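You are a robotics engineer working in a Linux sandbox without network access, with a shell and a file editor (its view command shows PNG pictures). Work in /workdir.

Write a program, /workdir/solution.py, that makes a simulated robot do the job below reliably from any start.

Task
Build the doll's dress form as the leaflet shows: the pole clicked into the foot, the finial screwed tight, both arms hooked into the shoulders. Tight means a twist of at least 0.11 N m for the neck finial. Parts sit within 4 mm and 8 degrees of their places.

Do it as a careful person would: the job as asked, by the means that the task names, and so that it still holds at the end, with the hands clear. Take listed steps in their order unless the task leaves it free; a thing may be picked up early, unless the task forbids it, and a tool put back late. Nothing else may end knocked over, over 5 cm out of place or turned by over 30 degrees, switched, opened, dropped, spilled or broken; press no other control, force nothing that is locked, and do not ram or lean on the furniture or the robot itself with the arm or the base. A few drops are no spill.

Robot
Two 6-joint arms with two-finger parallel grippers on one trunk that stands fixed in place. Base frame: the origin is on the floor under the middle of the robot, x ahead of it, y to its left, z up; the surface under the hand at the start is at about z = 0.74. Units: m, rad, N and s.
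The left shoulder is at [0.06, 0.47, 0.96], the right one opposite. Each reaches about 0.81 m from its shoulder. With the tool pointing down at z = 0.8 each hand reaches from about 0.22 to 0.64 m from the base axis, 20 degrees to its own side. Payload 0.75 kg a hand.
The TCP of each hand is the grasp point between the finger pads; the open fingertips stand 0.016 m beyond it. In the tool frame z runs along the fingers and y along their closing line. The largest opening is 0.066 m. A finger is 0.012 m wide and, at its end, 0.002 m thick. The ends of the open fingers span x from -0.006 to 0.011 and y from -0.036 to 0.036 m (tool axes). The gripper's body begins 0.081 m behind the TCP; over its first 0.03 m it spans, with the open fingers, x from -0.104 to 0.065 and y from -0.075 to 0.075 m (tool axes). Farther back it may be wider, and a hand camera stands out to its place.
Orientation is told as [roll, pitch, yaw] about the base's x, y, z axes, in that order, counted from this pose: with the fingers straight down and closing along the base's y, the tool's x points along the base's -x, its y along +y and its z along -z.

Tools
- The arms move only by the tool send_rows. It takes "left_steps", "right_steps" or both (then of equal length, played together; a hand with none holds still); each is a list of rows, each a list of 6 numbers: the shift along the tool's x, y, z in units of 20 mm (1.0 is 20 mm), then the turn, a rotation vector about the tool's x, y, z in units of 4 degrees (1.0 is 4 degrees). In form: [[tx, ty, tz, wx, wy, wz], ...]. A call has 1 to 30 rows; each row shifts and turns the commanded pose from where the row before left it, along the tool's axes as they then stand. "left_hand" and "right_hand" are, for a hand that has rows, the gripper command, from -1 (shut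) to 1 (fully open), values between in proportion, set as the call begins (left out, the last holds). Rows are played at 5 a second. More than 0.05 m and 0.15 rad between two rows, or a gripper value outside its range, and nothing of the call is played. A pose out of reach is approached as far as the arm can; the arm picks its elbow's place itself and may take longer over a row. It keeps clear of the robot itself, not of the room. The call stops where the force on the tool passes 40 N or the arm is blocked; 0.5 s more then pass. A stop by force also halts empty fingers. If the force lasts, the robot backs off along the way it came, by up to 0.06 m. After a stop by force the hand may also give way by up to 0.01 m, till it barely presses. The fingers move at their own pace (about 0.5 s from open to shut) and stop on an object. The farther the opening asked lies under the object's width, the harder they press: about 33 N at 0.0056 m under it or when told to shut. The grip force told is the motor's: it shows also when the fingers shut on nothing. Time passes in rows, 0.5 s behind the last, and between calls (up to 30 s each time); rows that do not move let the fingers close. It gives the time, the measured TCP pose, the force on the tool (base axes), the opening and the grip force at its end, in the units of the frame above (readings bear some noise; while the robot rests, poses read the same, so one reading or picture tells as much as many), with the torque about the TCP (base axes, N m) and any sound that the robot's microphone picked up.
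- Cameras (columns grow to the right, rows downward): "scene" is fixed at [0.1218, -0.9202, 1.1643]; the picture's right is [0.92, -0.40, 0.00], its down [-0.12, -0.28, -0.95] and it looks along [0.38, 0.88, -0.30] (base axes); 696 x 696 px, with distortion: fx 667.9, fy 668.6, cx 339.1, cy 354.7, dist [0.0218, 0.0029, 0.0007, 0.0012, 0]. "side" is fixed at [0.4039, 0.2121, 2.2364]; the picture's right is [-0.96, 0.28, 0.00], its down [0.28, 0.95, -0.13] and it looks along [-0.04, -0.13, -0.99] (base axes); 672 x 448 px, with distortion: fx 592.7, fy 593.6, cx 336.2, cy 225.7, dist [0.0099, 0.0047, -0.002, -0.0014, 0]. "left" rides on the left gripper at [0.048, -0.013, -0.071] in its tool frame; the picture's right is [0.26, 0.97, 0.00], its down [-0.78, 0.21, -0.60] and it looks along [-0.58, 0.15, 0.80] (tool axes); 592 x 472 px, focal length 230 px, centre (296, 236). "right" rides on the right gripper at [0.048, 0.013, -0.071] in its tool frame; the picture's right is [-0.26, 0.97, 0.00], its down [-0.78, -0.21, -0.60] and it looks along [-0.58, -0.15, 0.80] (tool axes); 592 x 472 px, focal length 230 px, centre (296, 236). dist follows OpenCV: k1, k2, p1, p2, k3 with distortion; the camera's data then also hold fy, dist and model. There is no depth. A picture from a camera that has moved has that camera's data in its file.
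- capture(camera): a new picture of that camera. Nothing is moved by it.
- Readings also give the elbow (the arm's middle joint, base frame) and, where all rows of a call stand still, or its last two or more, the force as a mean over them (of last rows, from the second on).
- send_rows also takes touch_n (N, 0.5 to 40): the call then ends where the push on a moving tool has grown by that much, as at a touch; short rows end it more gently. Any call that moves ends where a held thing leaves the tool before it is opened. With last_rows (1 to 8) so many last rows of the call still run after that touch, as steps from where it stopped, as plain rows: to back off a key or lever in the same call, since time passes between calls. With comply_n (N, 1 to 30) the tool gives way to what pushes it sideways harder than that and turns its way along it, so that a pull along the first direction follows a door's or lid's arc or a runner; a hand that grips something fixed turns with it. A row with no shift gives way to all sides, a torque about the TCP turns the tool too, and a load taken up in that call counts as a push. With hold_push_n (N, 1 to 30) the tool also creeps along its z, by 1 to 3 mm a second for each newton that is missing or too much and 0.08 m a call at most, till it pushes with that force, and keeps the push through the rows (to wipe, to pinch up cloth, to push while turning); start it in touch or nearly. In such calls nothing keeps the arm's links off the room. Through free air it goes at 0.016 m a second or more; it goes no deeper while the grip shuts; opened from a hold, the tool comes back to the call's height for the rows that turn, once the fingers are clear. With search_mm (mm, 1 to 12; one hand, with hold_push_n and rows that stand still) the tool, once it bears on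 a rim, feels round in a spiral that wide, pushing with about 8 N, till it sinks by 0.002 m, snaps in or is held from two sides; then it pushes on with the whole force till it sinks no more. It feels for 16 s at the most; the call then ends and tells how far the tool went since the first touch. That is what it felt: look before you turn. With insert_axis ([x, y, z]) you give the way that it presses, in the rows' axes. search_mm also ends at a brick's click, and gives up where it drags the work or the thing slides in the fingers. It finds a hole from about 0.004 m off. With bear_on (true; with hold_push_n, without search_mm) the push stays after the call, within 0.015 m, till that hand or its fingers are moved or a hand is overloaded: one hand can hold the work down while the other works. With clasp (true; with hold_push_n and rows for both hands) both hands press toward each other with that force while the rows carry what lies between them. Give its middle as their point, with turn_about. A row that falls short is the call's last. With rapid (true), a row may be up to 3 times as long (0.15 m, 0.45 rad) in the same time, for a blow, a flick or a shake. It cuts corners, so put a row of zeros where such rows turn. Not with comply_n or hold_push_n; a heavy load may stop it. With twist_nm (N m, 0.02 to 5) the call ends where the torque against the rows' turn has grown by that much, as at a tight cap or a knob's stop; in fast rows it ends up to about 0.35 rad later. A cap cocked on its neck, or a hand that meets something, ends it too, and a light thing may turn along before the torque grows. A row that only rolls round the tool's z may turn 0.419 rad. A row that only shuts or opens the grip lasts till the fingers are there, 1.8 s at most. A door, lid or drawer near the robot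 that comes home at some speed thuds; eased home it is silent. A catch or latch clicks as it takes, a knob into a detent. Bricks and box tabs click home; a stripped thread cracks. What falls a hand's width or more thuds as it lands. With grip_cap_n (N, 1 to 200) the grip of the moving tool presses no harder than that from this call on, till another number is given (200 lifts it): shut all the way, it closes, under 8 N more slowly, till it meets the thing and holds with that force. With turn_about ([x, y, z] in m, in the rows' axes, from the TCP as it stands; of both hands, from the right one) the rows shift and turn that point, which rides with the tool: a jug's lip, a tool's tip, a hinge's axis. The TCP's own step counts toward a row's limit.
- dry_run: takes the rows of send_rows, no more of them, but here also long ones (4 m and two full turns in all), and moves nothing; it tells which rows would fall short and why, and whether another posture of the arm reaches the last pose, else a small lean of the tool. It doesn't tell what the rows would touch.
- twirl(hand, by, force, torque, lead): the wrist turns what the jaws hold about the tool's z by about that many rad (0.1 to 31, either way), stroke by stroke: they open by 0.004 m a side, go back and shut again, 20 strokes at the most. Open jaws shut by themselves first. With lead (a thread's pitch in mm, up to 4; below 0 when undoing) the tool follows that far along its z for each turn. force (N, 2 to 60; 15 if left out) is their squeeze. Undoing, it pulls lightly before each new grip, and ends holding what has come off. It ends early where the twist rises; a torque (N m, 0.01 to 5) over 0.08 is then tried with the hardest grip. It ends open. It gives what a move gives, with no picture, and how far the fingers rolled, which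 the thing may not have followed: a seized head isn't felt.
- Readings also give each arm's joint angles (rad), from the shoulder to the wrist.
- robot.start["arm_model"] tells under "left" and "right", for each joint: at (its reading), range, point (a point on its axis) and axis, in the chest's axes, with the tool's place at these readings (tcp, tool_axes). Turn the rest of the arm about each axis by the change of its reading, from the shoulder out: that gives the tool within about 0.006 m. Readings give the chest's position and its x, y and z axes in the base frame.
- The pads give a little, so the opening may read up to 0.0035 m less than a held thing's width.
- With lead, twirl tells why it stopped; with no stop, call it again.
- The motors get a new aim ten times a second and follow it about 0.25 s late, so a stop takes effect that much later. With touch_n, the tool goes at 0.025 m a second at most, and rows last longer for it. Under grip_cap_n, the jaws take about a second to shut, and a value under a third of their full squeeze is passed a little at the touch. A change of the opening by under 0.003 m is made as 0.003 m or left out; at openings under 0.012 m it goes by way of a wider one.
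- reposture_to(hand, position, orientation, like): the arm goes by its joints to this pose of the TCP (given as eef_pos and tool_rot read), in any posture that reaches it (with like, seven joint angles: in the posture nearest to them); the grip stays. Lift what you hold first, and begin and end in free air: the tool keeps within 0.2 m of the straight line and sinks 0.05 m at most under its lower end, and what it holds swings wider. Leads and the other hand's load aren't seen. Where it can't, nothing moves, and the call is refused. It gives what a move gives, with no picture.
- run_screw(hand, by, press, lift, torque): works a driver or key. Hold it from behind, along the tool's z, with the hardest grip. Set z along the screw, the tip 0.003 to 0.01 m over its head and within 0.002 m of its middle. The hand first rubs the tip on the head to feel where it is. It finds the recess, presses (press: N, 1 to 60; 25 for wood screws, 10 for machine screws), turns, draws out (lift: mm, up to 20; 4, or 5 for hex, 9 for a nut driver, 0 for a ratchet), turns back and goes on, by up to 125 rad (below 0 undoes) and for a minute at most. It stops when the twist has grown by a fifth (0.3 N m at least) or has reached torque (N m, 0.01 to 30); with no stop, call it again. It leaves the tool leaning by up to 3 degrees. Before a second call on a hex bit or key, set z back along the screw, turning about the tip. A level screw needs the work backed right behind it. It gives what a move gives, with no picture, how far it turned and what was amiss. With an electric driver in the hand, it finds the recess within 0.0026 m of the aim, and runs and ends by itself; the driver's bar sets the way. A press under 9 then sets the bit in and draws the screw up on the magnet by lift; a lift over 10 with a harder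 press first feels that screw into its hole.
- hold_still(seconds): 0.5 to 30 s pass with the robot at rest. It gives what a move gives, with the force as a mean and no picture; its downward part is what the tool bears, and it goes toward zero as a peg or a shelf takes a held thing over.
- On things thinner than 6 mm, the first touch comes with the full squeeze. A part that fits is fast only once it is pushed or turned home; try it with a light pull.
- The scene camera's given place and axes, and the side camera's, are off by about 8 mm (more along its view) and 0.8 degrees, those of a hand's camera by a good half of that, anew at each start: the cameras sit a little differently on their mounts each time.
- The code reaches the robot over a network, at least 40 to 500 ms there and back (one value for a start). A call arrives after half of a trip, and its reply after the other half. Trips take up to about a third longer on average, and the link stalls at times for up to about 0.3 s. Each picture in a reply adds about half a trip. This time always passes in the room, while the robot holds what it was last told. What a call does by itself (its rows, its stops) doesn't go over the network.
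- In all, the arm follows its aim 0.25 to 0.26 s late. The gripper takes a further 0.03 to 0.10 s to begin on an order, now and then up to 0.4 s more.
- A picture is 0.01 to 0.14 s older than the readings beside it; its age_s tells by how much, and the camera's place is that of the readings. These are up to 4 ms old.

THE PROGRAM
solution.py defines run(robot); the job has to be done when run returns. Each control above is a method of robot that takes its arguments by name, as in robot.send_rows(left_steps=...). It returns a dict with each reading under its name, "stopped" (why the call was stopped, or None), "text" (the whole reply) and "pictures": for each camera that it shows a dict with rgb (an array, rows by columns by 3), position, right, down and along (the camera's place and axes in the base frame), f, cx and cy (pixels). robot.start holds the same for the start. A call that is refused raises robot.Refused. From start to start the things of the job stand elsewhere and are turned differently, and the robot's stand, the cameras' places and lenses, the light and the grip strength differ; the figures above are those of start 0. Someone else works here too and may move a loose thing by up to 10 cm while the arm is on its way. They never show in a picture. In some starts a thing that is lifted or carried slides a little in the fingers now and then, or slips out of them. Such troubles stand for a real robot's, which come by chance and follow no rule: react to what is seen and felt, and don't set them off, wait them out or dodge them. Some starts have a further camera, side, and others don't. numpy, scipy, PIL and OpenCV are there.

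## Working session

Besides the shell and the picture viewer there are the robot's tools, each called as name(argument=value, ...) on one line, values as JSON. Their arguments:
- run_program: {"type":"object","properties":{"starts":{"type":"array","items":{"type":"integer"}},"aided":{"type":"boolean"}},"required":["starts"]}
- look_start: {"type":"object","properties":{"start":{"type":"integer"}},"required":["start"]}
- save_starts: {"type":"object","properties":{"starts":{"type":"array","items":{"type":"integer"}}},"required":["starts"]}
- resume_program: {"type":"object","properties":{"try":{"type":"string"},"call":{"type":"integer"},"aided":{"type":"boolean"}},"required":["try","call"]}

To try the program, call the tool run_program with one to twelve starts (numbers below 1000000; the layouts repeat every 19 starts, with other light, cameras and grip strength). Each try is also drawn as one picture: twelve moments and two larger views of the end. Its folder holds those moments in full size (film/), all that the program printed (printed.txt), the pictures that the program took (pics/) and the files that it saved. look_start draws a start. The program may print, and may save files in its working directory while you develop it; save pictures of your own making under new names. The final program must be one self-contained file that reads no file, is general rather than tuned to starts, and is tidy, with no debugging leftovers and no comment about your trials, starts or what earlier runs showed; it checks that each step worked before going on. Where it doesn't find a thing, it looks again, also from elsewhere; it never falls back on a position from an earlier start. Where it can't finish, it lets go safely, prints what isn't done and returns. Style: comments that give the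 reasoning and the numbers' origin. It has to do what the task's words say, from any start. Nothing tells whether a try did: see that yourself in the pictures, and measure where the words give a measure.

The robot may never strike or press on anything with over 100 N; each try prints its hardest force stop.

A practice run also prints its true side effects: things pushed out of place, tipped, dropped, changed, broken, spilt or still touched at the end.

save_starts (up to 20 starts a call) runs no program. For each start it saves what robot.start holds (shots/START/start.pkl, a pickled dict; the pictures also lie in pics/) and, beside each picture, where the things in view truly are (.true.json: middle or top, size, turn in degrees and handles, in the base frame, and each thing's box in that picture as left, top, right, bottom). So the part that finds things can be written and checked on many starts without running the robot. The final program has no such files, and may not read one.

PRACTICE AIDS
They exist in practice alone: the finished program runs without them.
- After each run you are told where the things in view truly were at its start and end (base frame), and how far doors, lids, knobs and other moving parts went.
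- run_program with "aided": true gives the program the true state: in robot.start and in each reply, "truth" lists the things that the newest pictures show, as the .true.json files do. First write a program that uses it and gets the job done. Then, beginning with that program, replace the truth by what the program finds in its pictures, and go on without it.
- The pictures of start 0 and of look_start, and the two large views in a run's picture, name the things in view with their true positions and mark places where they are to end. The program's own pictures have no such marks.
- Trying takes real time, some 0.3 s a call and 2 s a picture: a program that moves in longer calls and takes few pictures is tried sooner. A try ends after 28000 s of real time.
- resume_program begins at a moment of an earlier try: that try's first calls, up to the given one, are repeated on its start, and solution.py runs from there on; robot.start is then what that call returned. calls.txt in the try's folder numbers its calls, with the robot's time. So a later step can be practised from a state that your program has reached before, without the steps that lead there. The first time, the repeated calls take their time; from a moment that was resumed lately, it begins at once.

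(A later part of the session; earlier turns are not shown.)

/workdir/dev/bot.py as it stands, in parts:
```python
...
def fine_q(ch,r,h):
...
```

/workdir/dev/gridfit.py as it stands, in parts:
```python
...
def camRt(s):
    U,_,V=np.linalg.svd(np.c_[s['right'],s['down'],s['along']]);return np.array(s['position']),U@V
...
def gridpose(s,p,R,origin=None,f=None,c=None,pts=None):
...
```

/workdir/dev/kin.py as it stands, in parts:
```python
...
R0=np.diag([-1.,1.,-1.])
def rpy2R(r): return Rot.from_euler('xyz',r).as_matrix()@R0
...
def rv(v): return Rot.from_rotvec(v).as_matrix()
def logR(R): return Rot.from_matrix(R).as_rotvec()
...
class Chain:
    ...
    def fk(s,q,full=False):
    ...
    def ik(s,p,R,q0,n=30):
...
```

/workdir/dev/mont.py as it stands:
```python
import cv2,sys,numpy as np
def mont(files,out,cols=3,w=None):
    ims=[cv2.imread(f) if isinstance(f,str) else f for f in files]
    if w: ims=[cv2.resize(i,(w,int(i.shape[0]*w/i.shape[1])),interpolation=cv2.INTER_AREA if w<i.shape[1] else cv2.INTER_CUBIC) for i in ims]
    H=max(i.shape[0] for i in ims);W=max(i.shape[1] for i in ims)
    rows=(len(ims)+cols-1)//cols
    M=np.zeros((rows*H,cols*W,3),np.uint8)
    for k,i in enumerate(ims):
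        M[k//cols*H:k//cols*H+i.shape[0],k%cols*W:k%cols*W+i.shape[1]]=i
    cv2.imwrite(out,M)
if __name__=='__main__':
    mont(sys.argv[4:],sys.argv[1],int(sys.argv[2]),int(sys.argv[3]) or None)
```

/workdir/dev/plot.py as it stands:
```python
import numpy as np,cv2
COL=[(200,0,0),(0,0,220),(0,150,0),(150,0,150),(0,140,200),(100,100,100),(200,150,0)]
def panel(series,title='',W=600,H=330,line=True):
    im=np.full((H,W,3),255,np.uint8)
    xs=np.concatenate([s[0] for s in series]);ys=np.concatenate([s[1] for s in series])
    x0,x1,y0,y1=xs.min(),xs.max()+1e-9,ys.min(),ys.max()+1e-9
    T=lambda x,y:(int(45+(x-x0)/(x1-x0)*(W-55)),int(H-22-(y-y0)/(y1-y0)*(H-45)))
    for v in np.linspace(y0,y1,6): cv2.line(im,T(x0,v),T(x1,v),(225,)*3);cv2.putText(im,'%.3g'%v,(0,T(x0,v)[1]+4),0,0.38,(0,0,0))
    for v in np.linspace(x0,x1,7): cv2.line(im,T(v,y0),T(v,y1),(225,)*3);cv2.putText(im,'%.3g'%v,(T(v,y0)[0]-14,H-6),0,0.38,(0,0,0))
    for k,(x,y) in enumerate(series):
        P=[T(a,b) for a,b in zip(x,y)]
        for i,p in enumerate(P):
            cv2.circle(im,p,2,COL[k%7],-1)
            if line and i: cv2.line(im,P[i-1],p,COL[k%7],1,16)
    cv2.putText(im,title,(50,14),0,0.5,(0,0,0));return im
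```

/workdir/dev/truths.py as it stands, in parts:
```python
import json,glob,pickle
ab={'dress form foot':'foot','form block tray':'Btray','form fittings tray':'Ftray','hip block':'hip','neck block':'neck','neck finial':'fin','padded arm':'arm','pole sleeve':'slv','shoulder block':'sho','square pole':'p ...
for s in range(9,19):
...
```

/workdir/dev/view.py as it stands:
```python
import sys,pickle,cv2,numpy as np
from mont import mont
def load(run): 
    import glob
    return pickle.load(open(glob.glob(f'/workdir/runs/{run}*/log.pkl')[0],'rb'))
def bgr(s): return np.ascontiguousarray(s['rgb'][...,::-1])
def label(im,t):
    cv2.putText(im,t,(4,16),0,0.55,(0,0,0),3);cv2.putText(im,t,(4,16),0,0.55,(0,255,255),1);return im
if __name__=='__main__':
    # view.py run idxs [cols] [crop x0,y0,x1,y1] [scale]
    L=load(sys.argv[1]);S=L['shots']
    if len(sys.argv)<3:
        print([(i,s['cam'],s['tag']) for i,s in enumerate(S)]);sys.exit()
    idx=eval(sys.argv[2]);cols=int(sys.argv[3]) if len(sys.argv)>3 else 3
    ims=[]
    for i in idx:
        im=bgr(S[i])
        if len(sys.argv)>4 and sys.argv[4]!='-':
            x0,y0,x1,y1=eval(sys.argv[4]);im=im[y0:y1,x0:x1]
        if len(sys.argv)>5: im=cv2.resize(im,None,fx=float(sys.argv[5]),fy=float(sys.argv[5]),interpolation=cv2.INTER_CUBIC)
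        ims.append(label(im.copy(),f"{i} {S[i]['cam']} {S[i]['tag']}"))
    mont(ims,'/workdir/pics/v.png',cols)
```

View /workdir/pics/v.png

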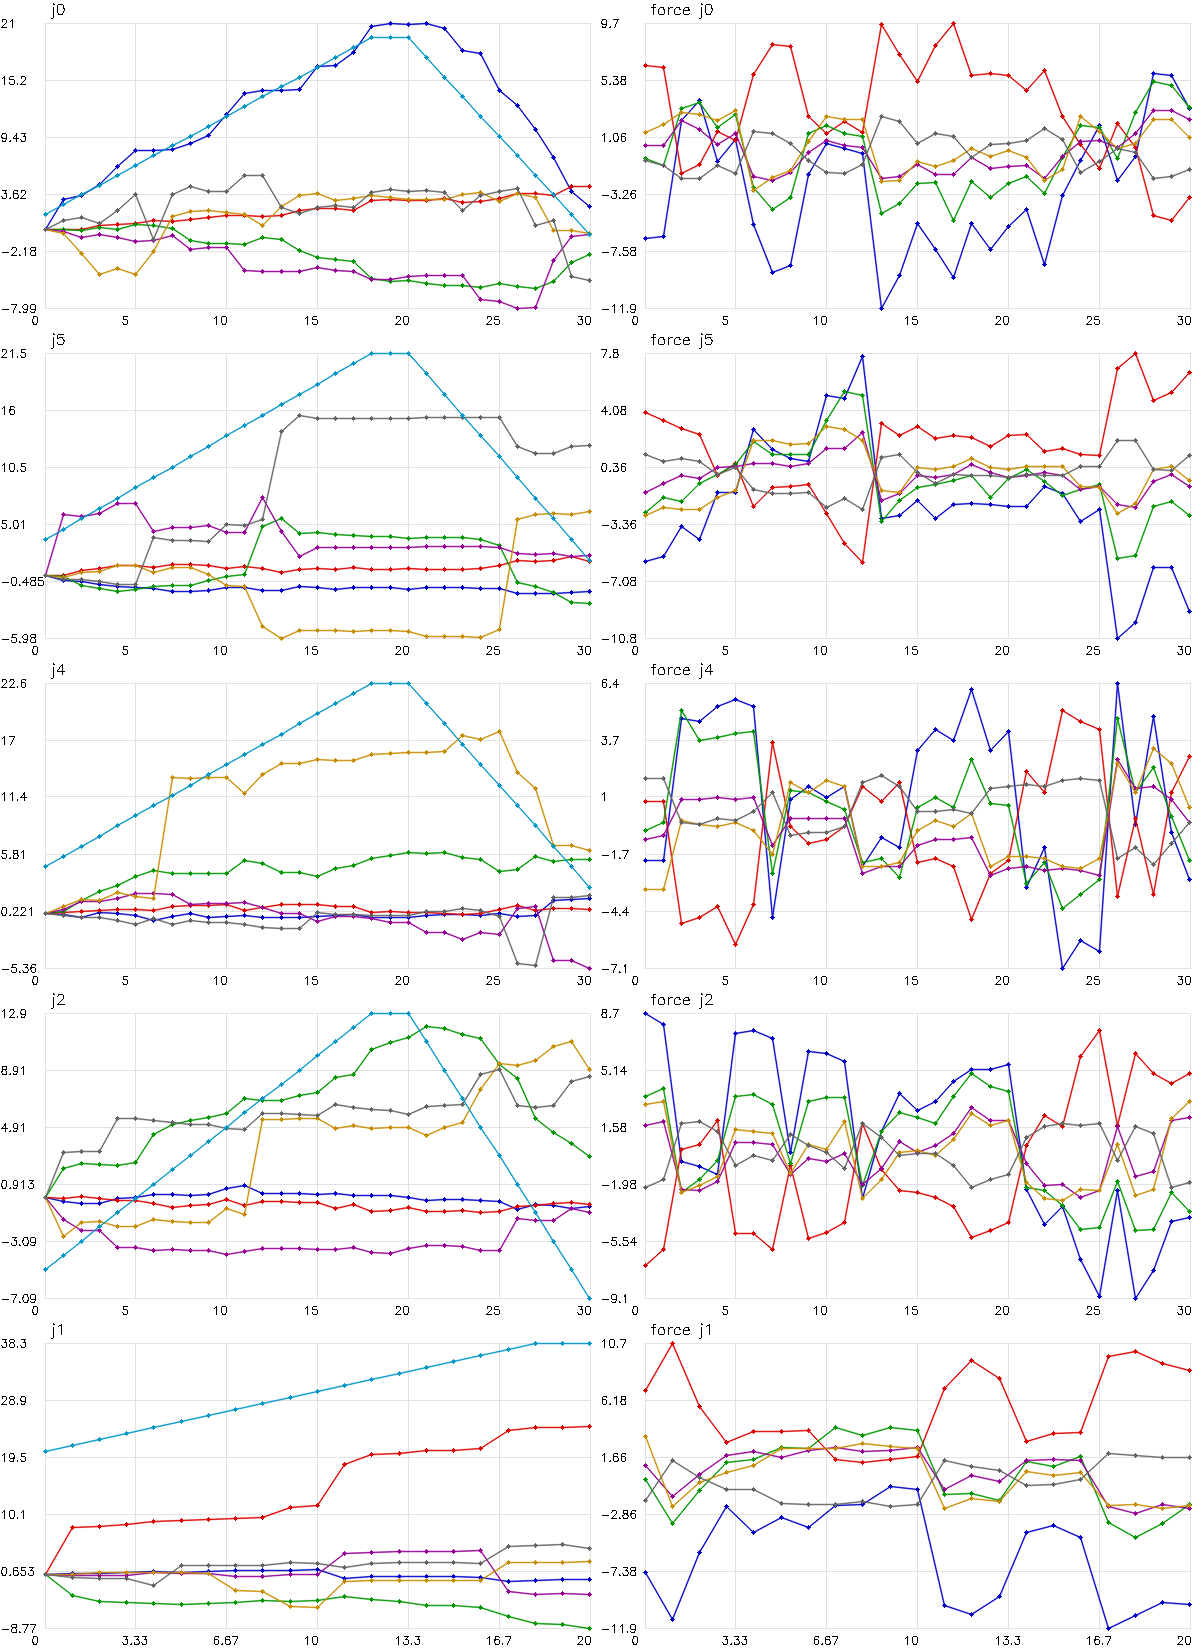

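```bash
cd /workdir/dev; cat > an4.py <<'E'
from bot import *
from view import load
from plot import panel
from mont import mont
import sys
P=[]
L=load(sys.argv[1]);ch=Chain(L['start']['arm_model']['left'],np.array(L['start']['chest position']))
for j in (0,5,4,2):
    l=[l for l in L['log'] if l.get('j')==j]
    x=np.arange(len(l))
    M=[ch.fk(fine_q(ch,a,'left')) for a in l];C=[a['cmd']['left'] for a in l]
    p=np.array([m[0] for m in M])-C[0][0];pc=np.array([m[0] for m in C])-C[0][0]
    w=np.array([logR(m[1]@C[0][1].T) for m in M]);wc=np.array([logR(m[1]@C[0][1].T) for m in C])
    P.append(panel([(x,p[:,i]*1e3) for i in range(3)]+[(x,pc[:,i]*1e3) for i in range(3)],f'pos j{j}'))
    P.append(panel([(x,w[:,i]*1e3) for i in range(3)]+[(x,wc[:,i]*1e3) for i in range(3)],f'rot j{j}'))
mont(P,'/workdir/pics/v.png',2)
from gridfit import camRt
for s in load('006_start7')['shots'][:6]:
    h=s['cam'];p,R=camRt(s);t=np.array(s['read'][h+'_eef_pos']);T=rpy2R(s['read'][h+'_tool_rot'])
    print((T.T@(p-t)*1e3).round(2),logR(T.T@R).round(4))
E
python3 an4.py 007
```

```text
[ 47.93 -12.95 -71.41] [-0.5427 -0.4205  1.2661]
[ 48.73 -12.47 -72.31] [-0.5418 -0.4171  1.2653]
[ 47.73 -12.92 -71.28] [-0.5439 -0.4197  1.265 ]
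[ 47.48 -11.58 -71.39] [-0.5431 -0.4169  1.2637]
[ 47.88 -12.78 -71.23] [-0.542  -0.4185  1.2646]
[ 47.69 -12.09 -72.03] [-0.5414 -0.4168  1.2624]
```

View /workdir/pics/v.png

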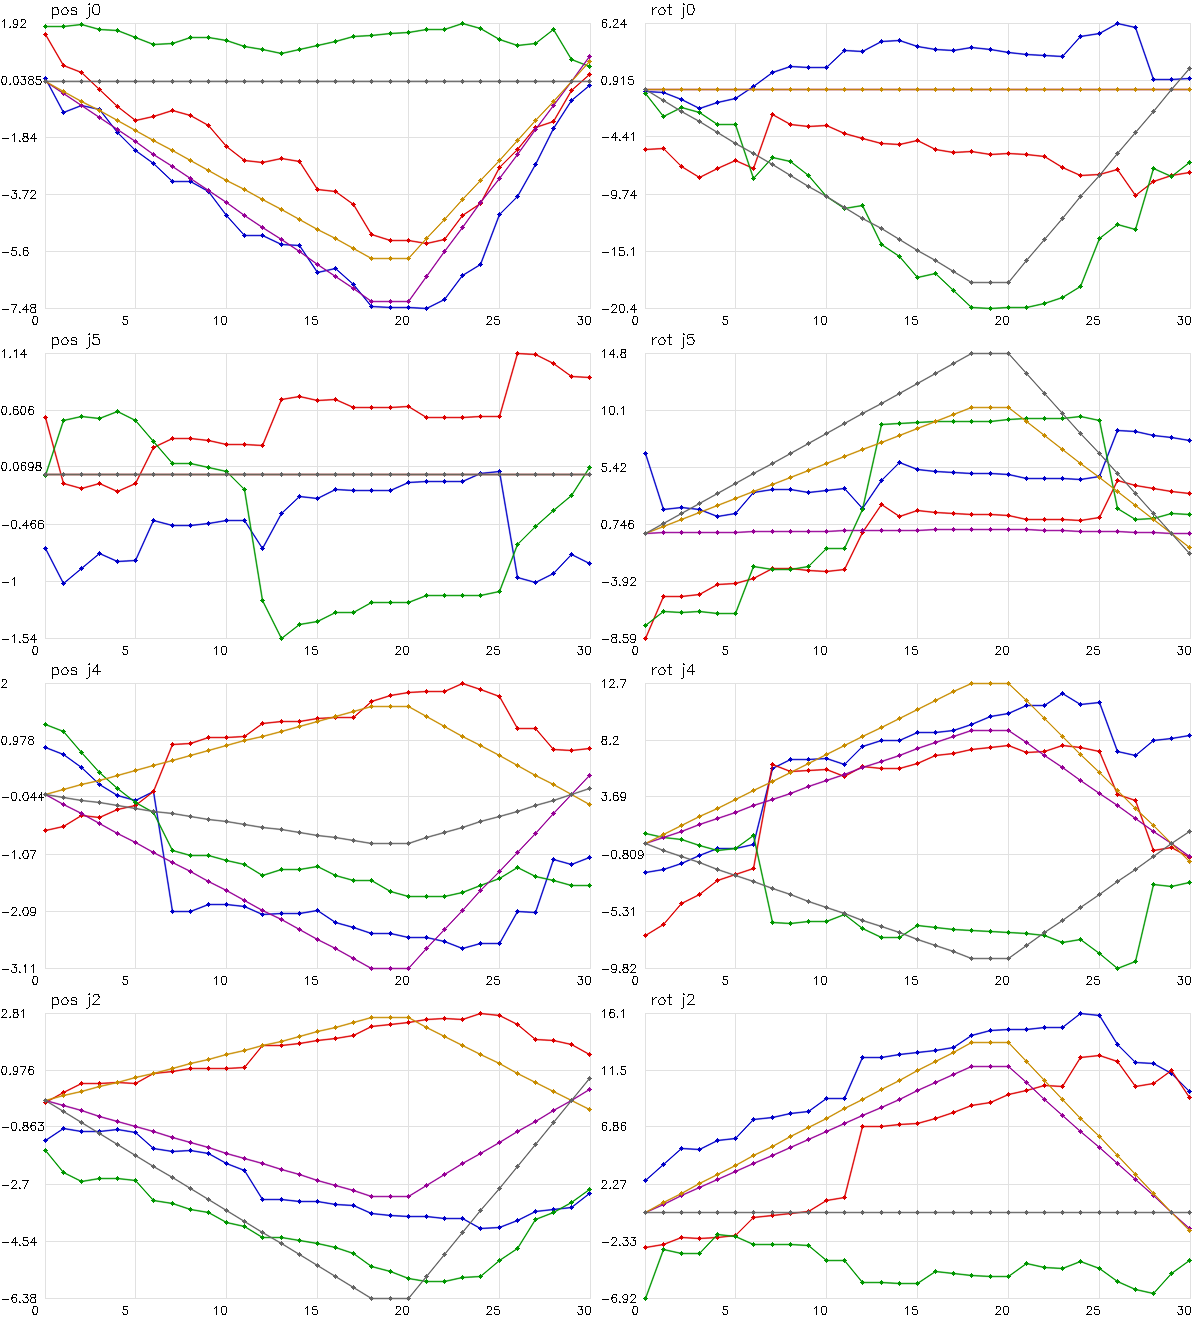

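```bash
cd /workdir/dev; cat > cal1.py <<'E'
from bot import *
from view import load
from gridfit import *
from scipy.optimize import least_squares
import pickle,os
np.set_printoptions(precision=2,suppress=True,linewidth=200)
def mount(start,h):
    ch=Chain(start['arm_model'][h],np.array(start['chest position']));p,R=camRt(start['pictures'][h])
    return ch.R.T@(p-ch.tcp),ch.R.T@R
def gather(run):
    L=load(run);out={}
    for h in('left','right'):
        ch=Chain(L['start']['arm_model'][h],np.array(L['start']['chest position']));mp,mR=mount(L['start'],h)
        print(run,h,mp*1e3,logR(mR)*1e3)
        D=[]
        for i,s in enumerate(L['shots']):
            if s['cam']!=h: continue
            p,R=camRt(s);T=R@mR.T
            q,e=ch.ik(p-T@mp,T,np.array(s['read'][h+'_joint angles'])[J])
            g=gridpose(s,p,R,origin=np.array([0.003,0.03]))
            if g is None or g['frac']<0.9: print('bad',i);continue
            k=s['n']-1;prev=[l for l in L['log'][:k] if l['hand']==h]
            qp=np.array((prev[-1] if prev else L['start'])[h+'_joint angles'])[J]
            D.append(dict(q=q,p=g['p'],R=g['R'],H=g['H'],i=i,dq=q-qp,p0=p,R0=R))
        out[h]=(ch,mp,mR,D)
    return out
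if __name__=='__main__':
    A={r:gather(r) for r in('004','006_start7','006_start15')}
    pickle.dump(A,open('cal1.pkl','wb'))
    for r,o in A.items():
        for h,(ch,mp,mR,D) in o.items():
            def res(x,raw=False):
                out=[]
                for d in D:
                    p,R=ch.fk(d['q']+x[:6]);e=d['p']-(p+R@(mp+x[6:9]));e[:2]-=x[12:14];e[:2]=(e[:2]+0.025)%0.05-0.025
                    out.append(np.r_[e*1e3,logR(d['R']@(R@rv(x[9:12])@mR).T)*1e3/(1 if raw else 4)])
                return np.array(out) if raw else np.r_[np.ravel(out),x[:6]/0.1,x[6:9]/0.01,x[9:12]/0.01]
            x=least_squares(res,np.zeros(14)).x
            print(r,h,'off',x[:6]*1e3,'cam',x[6:12]*1e3,'grid',x[12:]*1e3,'rms',res(x,True).std(0))
E
python3 cal1.py
```

```text
004 left [ 48.52 -12.31 -71.52] [-544.21 -418.24 1263.41]
004 right [ 48.72  12.52 -71.87] [-448.49 -582.21 1758.17]
bad 5
bad 16
bad 19
006_start7 left [ 48.39 -12.33 -71.45] [-543.26 -418.84 1264.79]
006_start7 right [ 48.55  12.8  -71.64] [-447.23 -582.66 1759.93]
006_start15 left [ 48.75 -12.27 -71.42] [-541.5  -417.91 1266.65]
006_start15 right [ 48.53  12.52 -71.87] [-445.66 -582.17 1761.65]
004 left off [  8.27   0.72   0.35 -23.34  -0.95 -34.08] cam [-2.94 -2.35 -6.39 -6.54  2.79  0.5 ] grid [1.28 1.77] rms [0.14 0.08 0.24 0.63 0.7  0.43]
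004 right off [  2.3    0.52   0.07  -4.56 -13.64  28.26] cam [ 4.85 -3.26 -0.39  2.24 -8.12  0.5 ] grid [-0.94  1.7 ] rms [0.22 0.2  0.28 0.75 1.02 0.81]
006_start7 left off [   9.45    2.41    2.83  -37.14    3.48 -114.49] cam [ 4.31  2.04 -4.33 -3.34 -1.27  1.  ] grid [ 1.37 -1.26] rms [0.46 0.48 0.83 1.89 1.44 1.19]
006_start7 right off [  3.09  -1.32  -0.17  -4.31  24.89 -61.65] cam [-1.15  0.5  -1.95 -3.88 -7.83 -0.65] grid [6.39 0.61] rms [1.08 0.63 0.68 2.   2.93 1.3 ]
006_start15 left off [  0.6    0.54  -7.15 -11.48   0.82   5.43] cam [  0.67   0.29  -0.69 -11.51  -5.87  -0.07] grid [-1.44  0.18] rms [0.73 0.46 0.9  1.88 2.16 0.9 ]
006_start15 right off [ -1.83   0.55   0.82  11.92 -13.92 -45.98] cam [-2.54  1.48  6.76 -2.35 -1.94 -0.56] grid [-1.24  1.22] rms [0.42 0.88 1.08 2.96 1.46 1.36]
```

```bash
cd /workdir/dev; cat > cal2.py <<'E'
from bot import *
from scipy.optimize import least_squares
import pickle
np.set_printoptions(precision=2,suppress=True,linewidth=200)
A=pickle.load(open('cal1.pkl','rb'))
def grav(ch,q):
    p,R,P,Ax=ch.fk(q,True)
    pts=[(1,0.8,P[1]+0.7*(P[2]-P[1])),(2,0.75,P[2]+0.6*(P[4]-P[2])),(4,0.1,P[4]-0.0*R[:,2]),(5,0.55,p+R@np.array([-0.012,0,-0.10]))]
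    t=np.zeros(6)
    for k,m,c in pts:
        t[:k+1]+=np.cross(c-P[:k+1],[0,0,-9.81*m])[:k+1].__mul__(Ax[:k+1]).sum(1)
    return t
for r,o in A.items():
    for h,(ch,mp,mR,D) in o.items():
        mp=np.array([48.5,-12.5 if h=='left' else 12.5,-71.6])*1e-3 if 0 else mp
        for d in D: d['t']=grav(ch,d['q'])
        for mode in ('sag','dir','both'):
            def res(x,raw=False):
                out=[]
                for d in D:
                    q=d['q']+x[:6]
                    if mode!='dir': q=q+x[14:20]*d['t']
                    if mode!='sag': q=q+x[20:26]*np.tanh(d['dq']/0.02)
                    p,R=ch.fk(q);e=d['p']-(p+R@(mp+x[6:9]));e[:2]-=x[12:14];e[:2]=(e[:2]+0.025)%0.05-0.025
                    out.append(np.r_[e*1e3,logR(d['R']@(R@rv(x[9:12])@mR).T)*1e3/(1 if raw else 4)])
                return np.array(out) if raw else np.r_[np.ravel(out),x[:6]/0.1,x[6:9]/0.01,x[9:12]/0.01,x[14:20]/0.1,x[20:]/0.03]
            x=least_squares(res,np.zeros(26)).x
            print(r,h,mode,'off',x[:6]*1e3,'sag',x[14:20]*1e3,'dir',x[20:]*1e3,'rms',res(x,True).std(0))
E
python3 cal2.py | sed 's/  */ /g'
```

```text
004 left sag off [ 8.08 0.07 -3.34 -23.95 -1.93 -34.23] sag [-0. -0.03 1.68 12.25 -5.57 0.97] dir [0. 0. 0. 0. 0. 0.] rms [0.14 0.11 0.19 0.72 0.59 0.37]
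004 left dir off [ 8.14 0.38 1.11 -23.67 -2.02 -34.16] sag [ 0. 0. -0. 0. 0. -0.] dir [-0.09 0.03 -0.25 -0.57 0.15 -0.16] rms [0.12 0.08 0.23 0.58 0.72 0.4 ]
004 left both off [ 8.08 0.31 -2.7 -23.96 -2.49 -34.2 ] sag [ 0. -0.05 1.55 6.06 -5.56 0.69] dir [-0.09 0.08 -0.05 -0.47 0.07 -0.16] rms [0.14 0.09 0.19 0.7 0.58 0.37]
004 right sag off [ 1.77 3.22 -7.29 -5.04 -13.67 27.9 ] sag [ -0. -0.21 2.09 -2.45 -11.9 0.44] dir [0. 0. 0. 0. 0. 0.] rms [0.23 0.18 0.25 0.8 0.73 0.75]
004 right dir off [ 2.08 1.21 -1.28 -4.59 -12.95 28.03] sag [0. 0. 0. 0. 0. 0.] dir [ 0.1 -0.42 0.33 0.08 -0.06 -0.21] rms [0.22 0.19 0.25 0.68 0.96 0.72]
004 right both off [ 1.8 1.59 -8.43 -5.04 -13.25 27.88] sag [ 0. 0.01 2.37 -2.07 -9.79 0.33] dir [ 0.1 -0.38 0.33 -0.01 -0.07 -0.2 ] rms [0.23 0.17 0.21 0.74 0.82 0.67]
006_start7 left sag off [ 9.57 6.68 -4.49 -37.37 2.88 -114.17] sag [ 0. -0.42 1.72 -0.14 9.48 1.19] dir [0. 0. 0. 0. 0. 0.] rms [0.4 0.47 0.77 1.95 1.43 1.16]
006_start7 left dir off [ 8.71 1.27 3.19 -37.39 4.49 -115.04] sag [ 0. 0. 0. -0. -0. 0.] dir [ 0.73 -0.36 -0.83 -0.22 -1.38 0.14] rms [0.44 0.45 0.78 1.76 0.99 1.08]
006_start7 left both off [ 8.78 6.78 -1.44 -37.51 4.01 -114.78] sag [ 0. -0.68 1.02 0.21 2.76 1.33] dir [ 0.55 0.22 -0.85 -0.22 -1.08 0.05] rms [0.41 0.45 0.7 1.87 1.19 1.08]
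006_start7 right sag off [ 2.51 2.17 -5.3 -4.51 24.71 -62.11] sag [-0. -0.5 1.52 3.8 1.33 0.48] dir [0. 0. 0. 0. 0. 0.] rms [1.06 0.56 0.64 2.04 3.15 1.26]
006_start7 right dir off [ 3.14 -0.03 -1.46 -4.3 24.98 -61.8 ] sag [-0. 0. 0. 0. 0. 0.] dir [-0.72 -0.6 -0.12 -0.61 -0.07 -0.14] rms [1.07 0.59 0.63 1.97 2.94 1.28]
006_start7 right both off [ 2.71 2.79 -7.08 -4.43 24.83 -62.14] sag [ 0. -0.41 1.69 2.22 1.82 -1. ] dir [-0.75 -0.31 0.13 -0.62 -0.01 -0.14] rms [1.04 0.55 0.62 2.04 3.13 1.25]
006_start15 left sag off [ 0.79 -0.68 0.86 -11.33 0.88 5.45] sag [-0. 0.07 -2.18 3.25 0.43 -0.76] dir [0. 0. 0. 0. 0. 0.] rms [0.74 0.47 0.87 1.87 2.12 0.86]
006_start15 left dir off [ 0.94 2.11 -8.3 -11.37 0.32 5.69] sag [ 0. 0. 0. -0. -0. -0.] dir [-0.62 -0.36 0.2 -0.26 0.4 -0.05] rms [0.67 0.5 0.86 1.69 2.39 0.85]
006_start15 left both off [ 1. -1.82 -3.1 -11.28 0.31 5.6 ] sag [ 0. 0.47 -1.25 1.43 3.54 -1.18] dir [-0.49 -0.75 0.2 -0.18 0.44 -0. ] rms [0.69 0.49 0.82 1.78 2.32 0.85]
006_start15 right sag off [ -1.47 -4. 1.74 11.78 -14.05 -45.62] sag [-0. 0.54 0.32 1.29 -2.91 -1.29] dir [0. 0. 0. 0. 0. 0.] rms [0.41 0.85 1.05 2.83 1.75 1.29]
006_start15 right dir off [ -1.68 -0.53 1.58 11.69 -13.87 -45.79] sag [ 0. 0. -0. 0. -0. 0.] dir [-0.67 0.81 -0.42 -0.61 -0.55 -0.2 ] rms [0.47 0.76 1. 2.99 1.64 1.5 ]
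006_start15 right both off [ -1.54 -2.22 2.26 11.62 -13.86 -45.66] sag [ 0. 0.21 -0. 0.49 -4.04 -0.5 ] dir [-0.62 0.68 -0.45 -0.47 -0.73 -0.22] rms [0.47 0.76 1. 2.87 1.78 1.43]
```

```bash
cd /workdir
cd dev; python3 - <<'E'
from view import *
S=load('004')['shots']
def c(i,x,y,w=60,k=5):
    return label(cv2.resize(bgr(S[i])[max(0,y-w):y+w,max(0,x-w):x+w],None,fx=k,fy=k,interpolation=cv2.INTER_CUBIC),str(i))
mont([c(1,282,125),c(4,310,160),c(6,532,160),c(11,285,170),c(6,145,60),c(23,290,170),c(5,290,155),c(30,305,165),c(8,300,190)],'../pics/v.png',3)
E
```

```text
(no output)
```

View /workdir/pics/v.png

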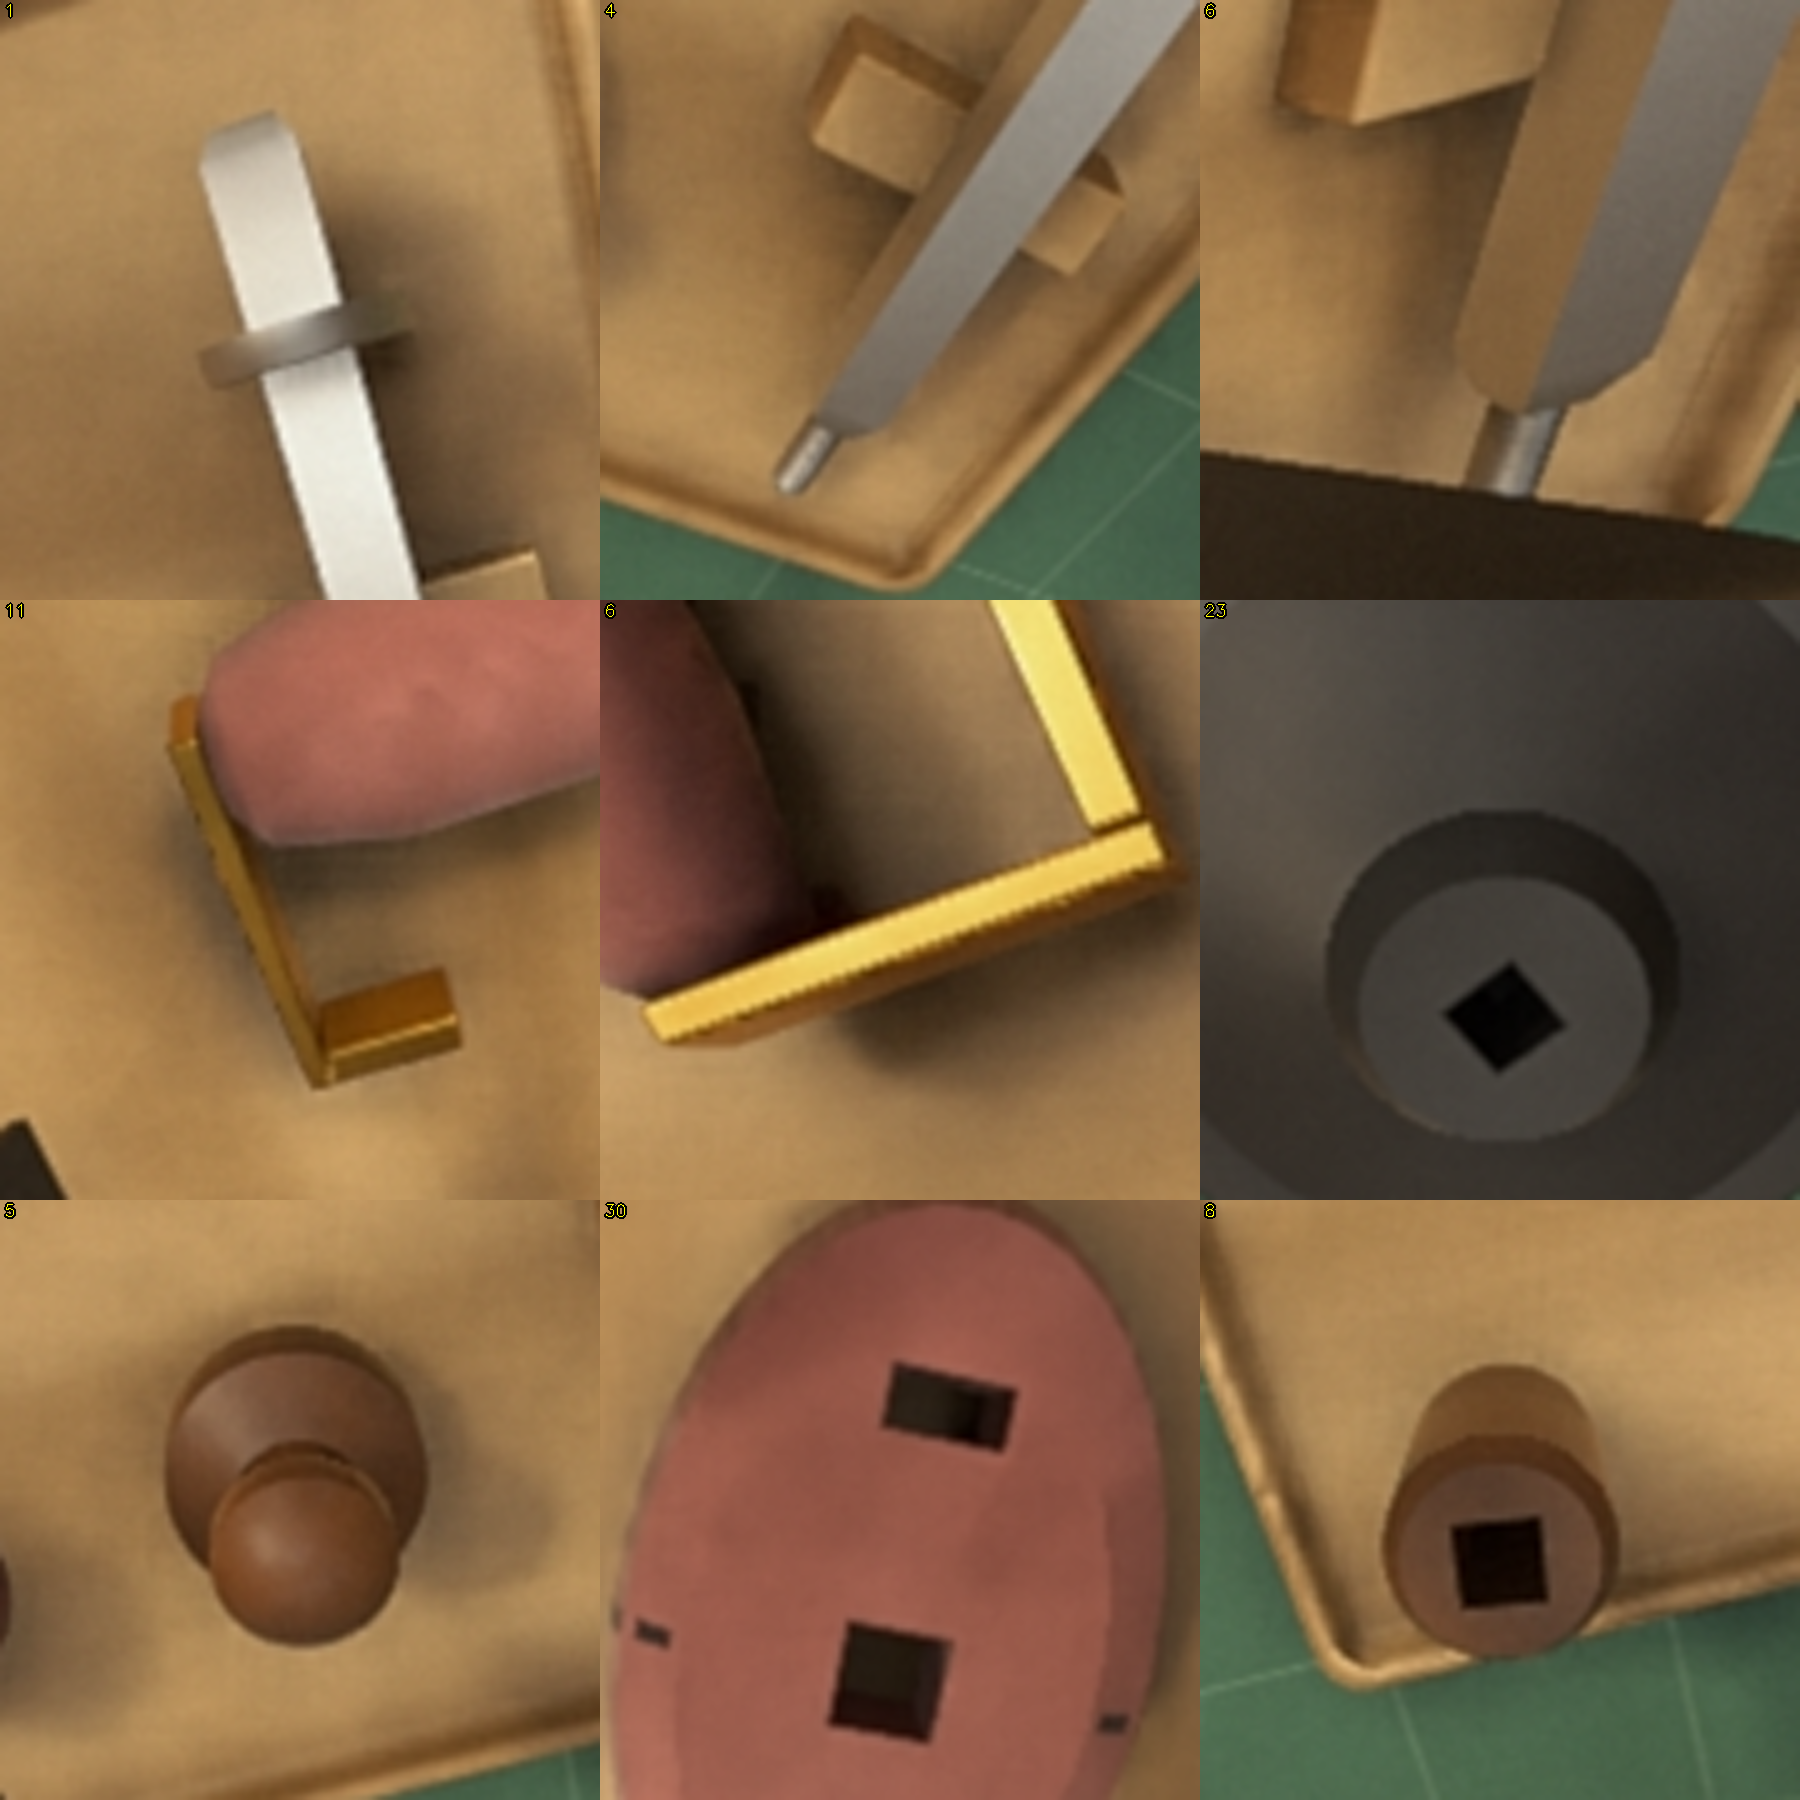

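```bash
cd /workdir/dev; cat > shapes0.py <<'E'
import numpy as np,cv2
from kin import *
def unit(v): return v/np.maximum(np.linalg.norm(v,axis=-1,keepdims=True),1e-12)
def stack(rings,sides=48,at=(0,0,0)):
    """vertices [ring, corner, xyz] in m; rings = (z, half x, half y) in mm"""
    r=np.array([x if len(x)==3 else (x[0],x[1],x[1]) for x in rings],float)
    if sides==4: c,s=np.array([1,-1,-1,1.]),np.array([1,1,-1,-1.])
    else: a=2*np.pi*np.arange(sides)/sides;c,s=np.cos(a),np.sin(a)
    return (np.stack([r[:,1:2]*c,r[:,2:3]*s,r[:,:1]+0*c],-1)+at)*1e-3
class Shape:
    def __init__(s,stacks,marks=()):
        E=[];s.solids=[]
        for V in stacks:
            W=np.roll(V,-1,1);n=V.shape[1]
            N=unit(np.cross(W[1:]-V[:-1],V[1:]-W[:-1]))
            cap=np.tile([0,0,1.],(1,n,1));M=np.concatenate([-cap,N,cap])
            E.append(np.stack([V,W,M[:-1],M[1:]],2).reshape(-1,4,3))
            E.append(np.stack([V[:-1],V[1:],np.roll(N,1,1),N],2).reshape(-1,4,3))
            U=V[:,::max(1,n//16)];X=np.roll(U,-1,1)
            for i in range(len(V)-1):
                if V[i+1,0,2]-V[i,0,2]<1e-4: continue
                m=unit(np.cross(X[i+1]-U[i],U[i+1]-X[i]))
                s.solids.append(np.r_[np.c_[m,(m*U[i]).sum(1)-3e-4],[[0,0,-1,-V[i,0,2]-1e-5],[0,0,1,V[i+1,0,2]-1e-5]]])
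        k=sum(map(len,E))
        for V,up in marks:
            V=V[0];n=np.tile([0,0,up],(len(V),1));E.append(np.stack([V,np.roll(V,-1,0),n,n],1))
        s.E=np.concatenate(E);s.mark=np.arange(len(s.E))>=k
        s.sharp=(s.E[:,2]*s.E[:,3]).sum(1)<0.85
    def hides(s,eye,P):
        hid=np.zeros(len(P),bool)
        for H in s.solids:
            a=P@H[:,:3].T-H[:,3];b=H[:,:3]@eye-H[:,3]-a
            t=-a/np.where(np.abs(b)<1e-12,1e-12,b)
            lo=np.where(b<0,t,0).max(1);hi=np.where(b>=0,t,1).min(1)
            hid|=(hi-lo)*np.linalg.norm(eye-P,axis=1)>5e-4
        return hid
    def edges(s,eye,step):
        A,B,n1,n2=s.E.transpose(1,0,2);v=unit(eye-(A+B)/2)
        f1,f2=(n1*v).sum(1),(n2*v).sum(1)
        rim=(f1>0)!=(f2>0)
        i=np.nonzero(rim|((s.sharp|s.mark)&(np.minimum(f1,f2)>0.1)))[0]
        L=np.linalg.norm(np.cross(B[i]-A[i],v[i]),axis=1);cum=np.r_[0,np.cumsum(L)]
        x=np.arange(step/2,cum[-1],step);k=np.searchsorted(cum,x)-1;t=(x-cum[k])/L[k];i=i[k]
        P=A[i]+(B[i]-A[i])*t[:,None];ok=~s.hides(eye,P)
        return i[ok],t[ok],rim[i][ok]
    def at(s,i,t): return s.E[i,0]+(s.E[i,1]-s.E[i,0])*t[:,None],s.E[i,1]-s.E[i,0]
class View:
    def __init__(s,pic,p,R):
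        s.rgb=pic['rgb'];s.im=cv2.GaussianBlur(pic['rgb'].astype(np.float32),(0,0),0.6);s.p,s.R=p,R;s.f=pic['f'];s.c=np.array([pic['cx'],pic['cy']])
    def px(s,P):
        C=(P-s.p)@s.R;return s.c+s.f*C[...,:2]/np.maximum(C[...,2:],1e-3)
    def seek(s,uv,n,reach):
        d=np.arange(-reach-1,reach+1.01,0.5);t=np.c_[-n[:,1],n[:,0]];prof=0
        for k in(-1,0,1):
            g=((uv+k*t)[:,None]+d[:,None]*n[:,None]).astype(np.float32)
            prof=prof+cv2.remap(s.im,g[...,0],g[...,1],cv2.INTER_CUBIC,borderMode=cv2.BORDER_REPLICATE)/3
        G=np.linalg.norm(prof[:,2:]-prof[:,:-2],axis=2);d=d[1:-1]
        pk=(G[:,1:-1]>=G[:,2:])&(G[:,1:-1]>G[:,:-2])
        b=(pk*G[:,1:-1]*np.exp(-0.5*(d[1:-1]/(0.7*reach))**2)).argmax(1)+1;r=np.arange(len(b))
        a,m,c=G[r,b-1],G[r,b],G[r,b+1]
        return d[b]+0.25*(a-c)/np.minimum(a-2*m+c,-1e-6),m*pk[r,b-1]
E
cat > dims.py <<'E'
from shapes0 import *
from view import *
from gridfit import gridpose,camRt
from scipy.optimize import least_squares
import sys
np.set_printoptions(precision=2,suppress=True,linewidth=200)
def hole(z,w,up=1,h=None,x=0): return (stack([(z,w/2,(h or w)/2)],4,(x,0,0)),up)
def Rz(d): return rv([0,0,np.radians(d)])
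M={
 'foot':(lambda r0,z1,r2,z2,r3,z3,r4,H,w:Shape([stack([(0,r0),(z1,r0),(z2,r2),(z3,r3),(H,r4)])],[hole(H,w)]),[62,4,54,8,21,18,16,28,10.6],(.43,.06,.74),Rz(-90),[23,24,25,26,27,28,0,11]),
 'hip':(lambda a0,b0,z1,a1,b1,z2,a2,b2,a3,b3,H,w:Shape([stack([(0,a0,b0),(z1,a1,b1),(z2,a2,b2),(H,a3,b3)])],[hole(H,w)]),[40,25,14,45.5,28.5,30,43,27,36,22.5,46,11],(.3,.245,.745),Rz(-90),[25,26,27,32,11,13]),
 'waist':(lambda a,b,H,w:Shape([stack([(0,a,b),(H,a,b)])],[hole(H,w)]),[36,22.5,28,11],(.4,.245,.745),Rz(-90),[25,26,27,28,30,31,11,13]),
 'chest':(lambda a0,b0,z1,a1,b1,a3,b3,H,w:Shape([stack([(0,a0,b0),(z1,a1,b1),(H,a3,b3)])],[hole(H,w)]),[36,22.5,24,44,28,46,29,36,11],(.5,.245,.745),Rz(-90),[25,26,27,28,30,31,11,13]),
 'disc':(lambda a,b,H,w:Shape([stack([(0,a,b),(H,a,b)])],[hole(H,w)]),[36.5,23,9,11],(.421,.375,.745),Rz(-115),[25,29,31,32]),
 'shoulder':(lambda a0,b0,z1,a1,b1,a3,b3,H,w,sx,sa,sb:Shape([stack([(0,a0,b0),(z1,a1,b1),(H,a3,b3)])],[hole(H,w),hole(H,sa,1,sb,sx),hole(H,sa,1,sb,-sx)]),[46,29,12,46,29,39,23,20,11,28,6,12],(.5,.38,.745),Rz(-90),[25,27,29,30,31,32]),
 'neck':(lambda r0,r1,H,w:Shape([stack([(0,r0),(H,r1)])],[hole(H,w)]),[19,16,24,11],(.5,-.21,.745),Rz(-90),[0,1,4,6,7,8,9,10,11,12]),
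 'sleeve':(lambda r0,z1,r1,H,w:Shape([stack([(0,r1),(H-z1,r0),(z1,r0),(H,r1)])],[hole(H,w)]),[14.5,46,11.5,50,11],(.475,-.251,.745),Rz(90),[9,10,12]),
 'finial':(lambda r0,z1,z2,r2,zc,rb:Shape([stack([(0,r0),(z1,r0),(z2,r2)]),stack([(zc-rb*np.cos(a),rb*np.sin(a)) for a in np.linspace(0.4,np.pi-0.05,12)],24)]),[16,8,13,6,22,10],(.5,-.15,.745),Rz(-90),[0,1,3,4,7,8,11,12]),
 'pole':(lambda w,c0,l0,zc,tc,rc,zt,l1,c1,rs,L:Shape([stack([(0,w/2-c0),(l0,w/2),(zt-l1,w/2),(zt,w/2-c1)],4),stack([(zc,rc),(zc+tc,rc)]),stack([(zt,rs),(L,rs)],16)]),[10,1,3,20,4,12,246,4,1.5,2.5,258],(.273,-.09,.762),rv([0,np.pi/2,0]),[0,1,3,4,6,7,12,9]),
 'arm':(lambda r0,z1,r1,z2,r2,z3,r3,z4,r4,H,x0,x1,hw,tl,tt,tw,zt:Shape([stack([(0,r0),(z1,r1),(z2,r2),(z3,r3),(z4,r4),(H,r4*.6)],24),stack([(H,(x1-x0)/2,hw),(zt,(x1-x0)/2,hw)],4,((x0+x1)/2,0,0)),stack([(H-tl,tt/2,tw),(H,tt/2,tw)],4,(x1-tt/2,0,0))]),[4,6,7.5,55,10.5,95,12,107,10,112,-5,38,5,14,4,5,115],(.3075,-.2705,.754),rv([0,np.radians(88),0])@Rz(90),[9,10,12,3,1]),
}
def views():
    S=load('004')['shots'];V={}
    for i,s in enumerate(S):
        if s['cam'] in('left','right'):
            p,R=camRt(s);g=gridpose(s,p,R,origin=np.array([0.0025,0.03]))
            if g and g['frac']>.9: V[i]=View(s,g['p'],g['R'])
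    return V
def fitdims(name,V):
    mk,x0,p0,R0_,idx=M[name];x0=np.r_[np.zeros(6),x0];x=x0.copy()
    pose=lambda x:(np.array(p0)+x[:3]*1e-3,rv(np.radians(x[3:6]))@R0_)
    for reach in(8,6,4,3,2,2,1.5):
        sh=mk(*x[6:]);p,R=pose(x);obs=[]
        for k in idx:
            v=V[k];eye=R.T@(v.p-p);i,t,rim=sh.edges(eye,2*np.linalg.norm(eye)/v.f)
            P,T=sh.at(i,t);uv=v.px(P@R.T+p);n=unit(v.px((P+0.01*T)@R.T+p)-uv)@[[0,1],[-1,0]]
            ok=(uv>3).all(1)&(uv<[588,468]).all(1)
            dark=cv2.dilate(cv2.morphologyEx((v.im.max(2)<(38 if name=='foot' else 60)).astype(np.uint8),cv2.MORPH_OPEN,np.ones((25,25))),np.ones((21,21))) if name!='foot' else np.zeros((472,592))
            ok[ok]=dark[uv[ok,1].astype(int),uv[ok,0].astype(int)]==0
            if not ok.any(): continue
            i,t,uv,n=i[ok],t[ok],uv[ok],n[ok];d,g=v.seek(uv,n,reach)
            obs.append((v,i,t,uv+d[:,None]*n,n,np.minimum(g/15,1)*(g>2),k))
        def res(x):
            sh=mk(*x[6:]);p,R=pose(x)
            return np.concatenate([((v.px(sh.at(i,t)[0]@R.T+p)-uv)*n).sum(1)*w for v,i,t,uv,n,w,k in obs]+[(x-x0)/np.r_[3,3,.1 if name not in('pole','arm') else 2,(.01,.01,3) if name not in('pole','arm') else (2,2,2),[2]*(len(x)-6)]*.3])
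        x=least_squares(res,x,loss='cauchy',f_scale=max(.4,reach/4),max_nfev=8).x
    r=res(x);print(name,'pose',x[:6],dict(zip(mk.__code__.co_varnames,x[6:].round(2).tolist())),'med %.2f'%np.median(np.abs(r)))
    sh=mk(*x[6:]);p,R=pose(x);ims=[]
    for v,i,t,uv,n,w,k in sorted(obs,key=lambda o:-len(o[1]))[:3]:
        q=v.px(sh.at(i,t)[0]@R.T+p);c=(q.min(0)+q.max(0))/2;z=380/np.ptp(q,axis=0).max()
        A=np.c_[np.eye(2)*z,200-z*c];im=cv2.warpAffine(np.ascontiguousarray(v.rgb[...,::-1]),A,(400,400),flags=cv2.INTER_CUBIC)
        for a in (q-c)*z+200: cv2.circle(im,(int(a[0]*8),int(a[1]*8)),7,(255,255,0),-1,16,3)
        ims.append(label(im,f'{name} {k}'))
    return ims
if __name__=='__main__':
    V=views();ims=[]
    for n in sys.argv[1:] or M: ims+=fitdims(n,V)[:2]
    mont(ims,'../pics/v.png',5)
E
time python3 dims.py
```

```text
foot pose [0.12 2.13 1.72 0.18 0.22 0.05] {'r0': 61.65, 'z1': 5.12, 'r2': 54.0, 'z2': 8.0, 'r3': 21.86, 'z3': 18.32, 'r4': 17.12, 'H': 26.15, 'w': 10.22} med 0.11
hip pose [0.34 2.34 0.43 0.   0.26 0.03] {'a0': 43.12, 'b0': 24.31, 'z1': 17.23, 'a1': 45.89, 'b1': 28.65, 'z2': 29.29, 'a2': 42.49, 'b2': 25.73, 'a3': 36.91, 'b3': 23.24, 'H': 45.65, 'w': 10.25} med 0.21
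waist pose [ 0.35  2.04  0.12 -0.18  0.   -0.26] {'a': 35.99, 'b': 22.64, 'H': 27.83, 'w': 10.34} med 0.13
chest pose [ 0.36  2.17  0.18 -0.2  -0.01 -0.02] {'a0': 37.16, 'b0': 23.25, 'z1': 31.36, 'a1': 46.33, 'b1': 29.27, 'a3': 45.94, 'b3': 29.08, 'H': 35.87, 'w': 10.24} med 0.13
disc pose [ 0.25  2.42  0.26 -0.   -0.   -0.17] {'a': 36.35, 'b': 22.8, 'H': 8.24, 'w': 10.75} med 0.21
shoulder pose [ 0.28  2.44  1.15  0.54 -0.    0.44] {'a0': 46.91, 'b0': 29.45, 'z1': 8.36, 'a1': 44.48, 'b1': 29.16, 'a3': 42.98, 'b3': 27.09, 'H': 14.76, 'w': 9.36, 'sx': 26.98, 'sa': 4.03, 'sb': 13.48} med 0.14
neck pose [ 0.43  1.97 -0.29 -0.    0.    0.11] {'r0': 18.95, 'r1': 16.01, 'H': 24.1, 'w': 10.52} med 0.15
sleeve pose [ 0.36  2.17  0.17 -0.   -0.    0.1 ] {'r0': 14.07, 'z1': 46.44, 'r1': 11.9, 'H': 50.22, 'w': 10.42} med 0.12
finial pose [ 0.36  2.06  0.71  0.   -0.    5.27] {'r0': 15.93, 'z1': 7.89, 'z2': 13.0, 'r2': 6.0, 'zc': 21.46, 'rb': 11.11} med 0.19
pole pose [ 0.17  1.78 -0.06 -0.58 -0.09  0.01] {'w': 10.06, 'c0': 1.51, 'l0': 3.31, 'zc': 19.24, 'tc': 3.85, 'rc': 11.67, 'zt': 244.09, 'l1': 5.17, 'c1': 2.23, 'rs': 1.12, 'L': 257.05} med 0.13
arm pose [-0.06  0.11 -0.92 -4.04 -1.77  0.21] {'r0': 2.65, 'z1': 4.64, 'r1': 6.91, 'z2': 48.23, 'r2': 9.7, 'z3': 97.3, 'r3': 10.35, 'z4': 109.16, 'r4': 6.83, 'H': 112.8, 'x0': -5.69, 'x1': 35.03, 'hw': 0.03, 'tl': 14.41, 'tt': -0.71, 'tw': 5.06, 'zt': 112.84} med 0.19
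real	0m13.869s
user	0m21.082s
sys	0m0.380s
```

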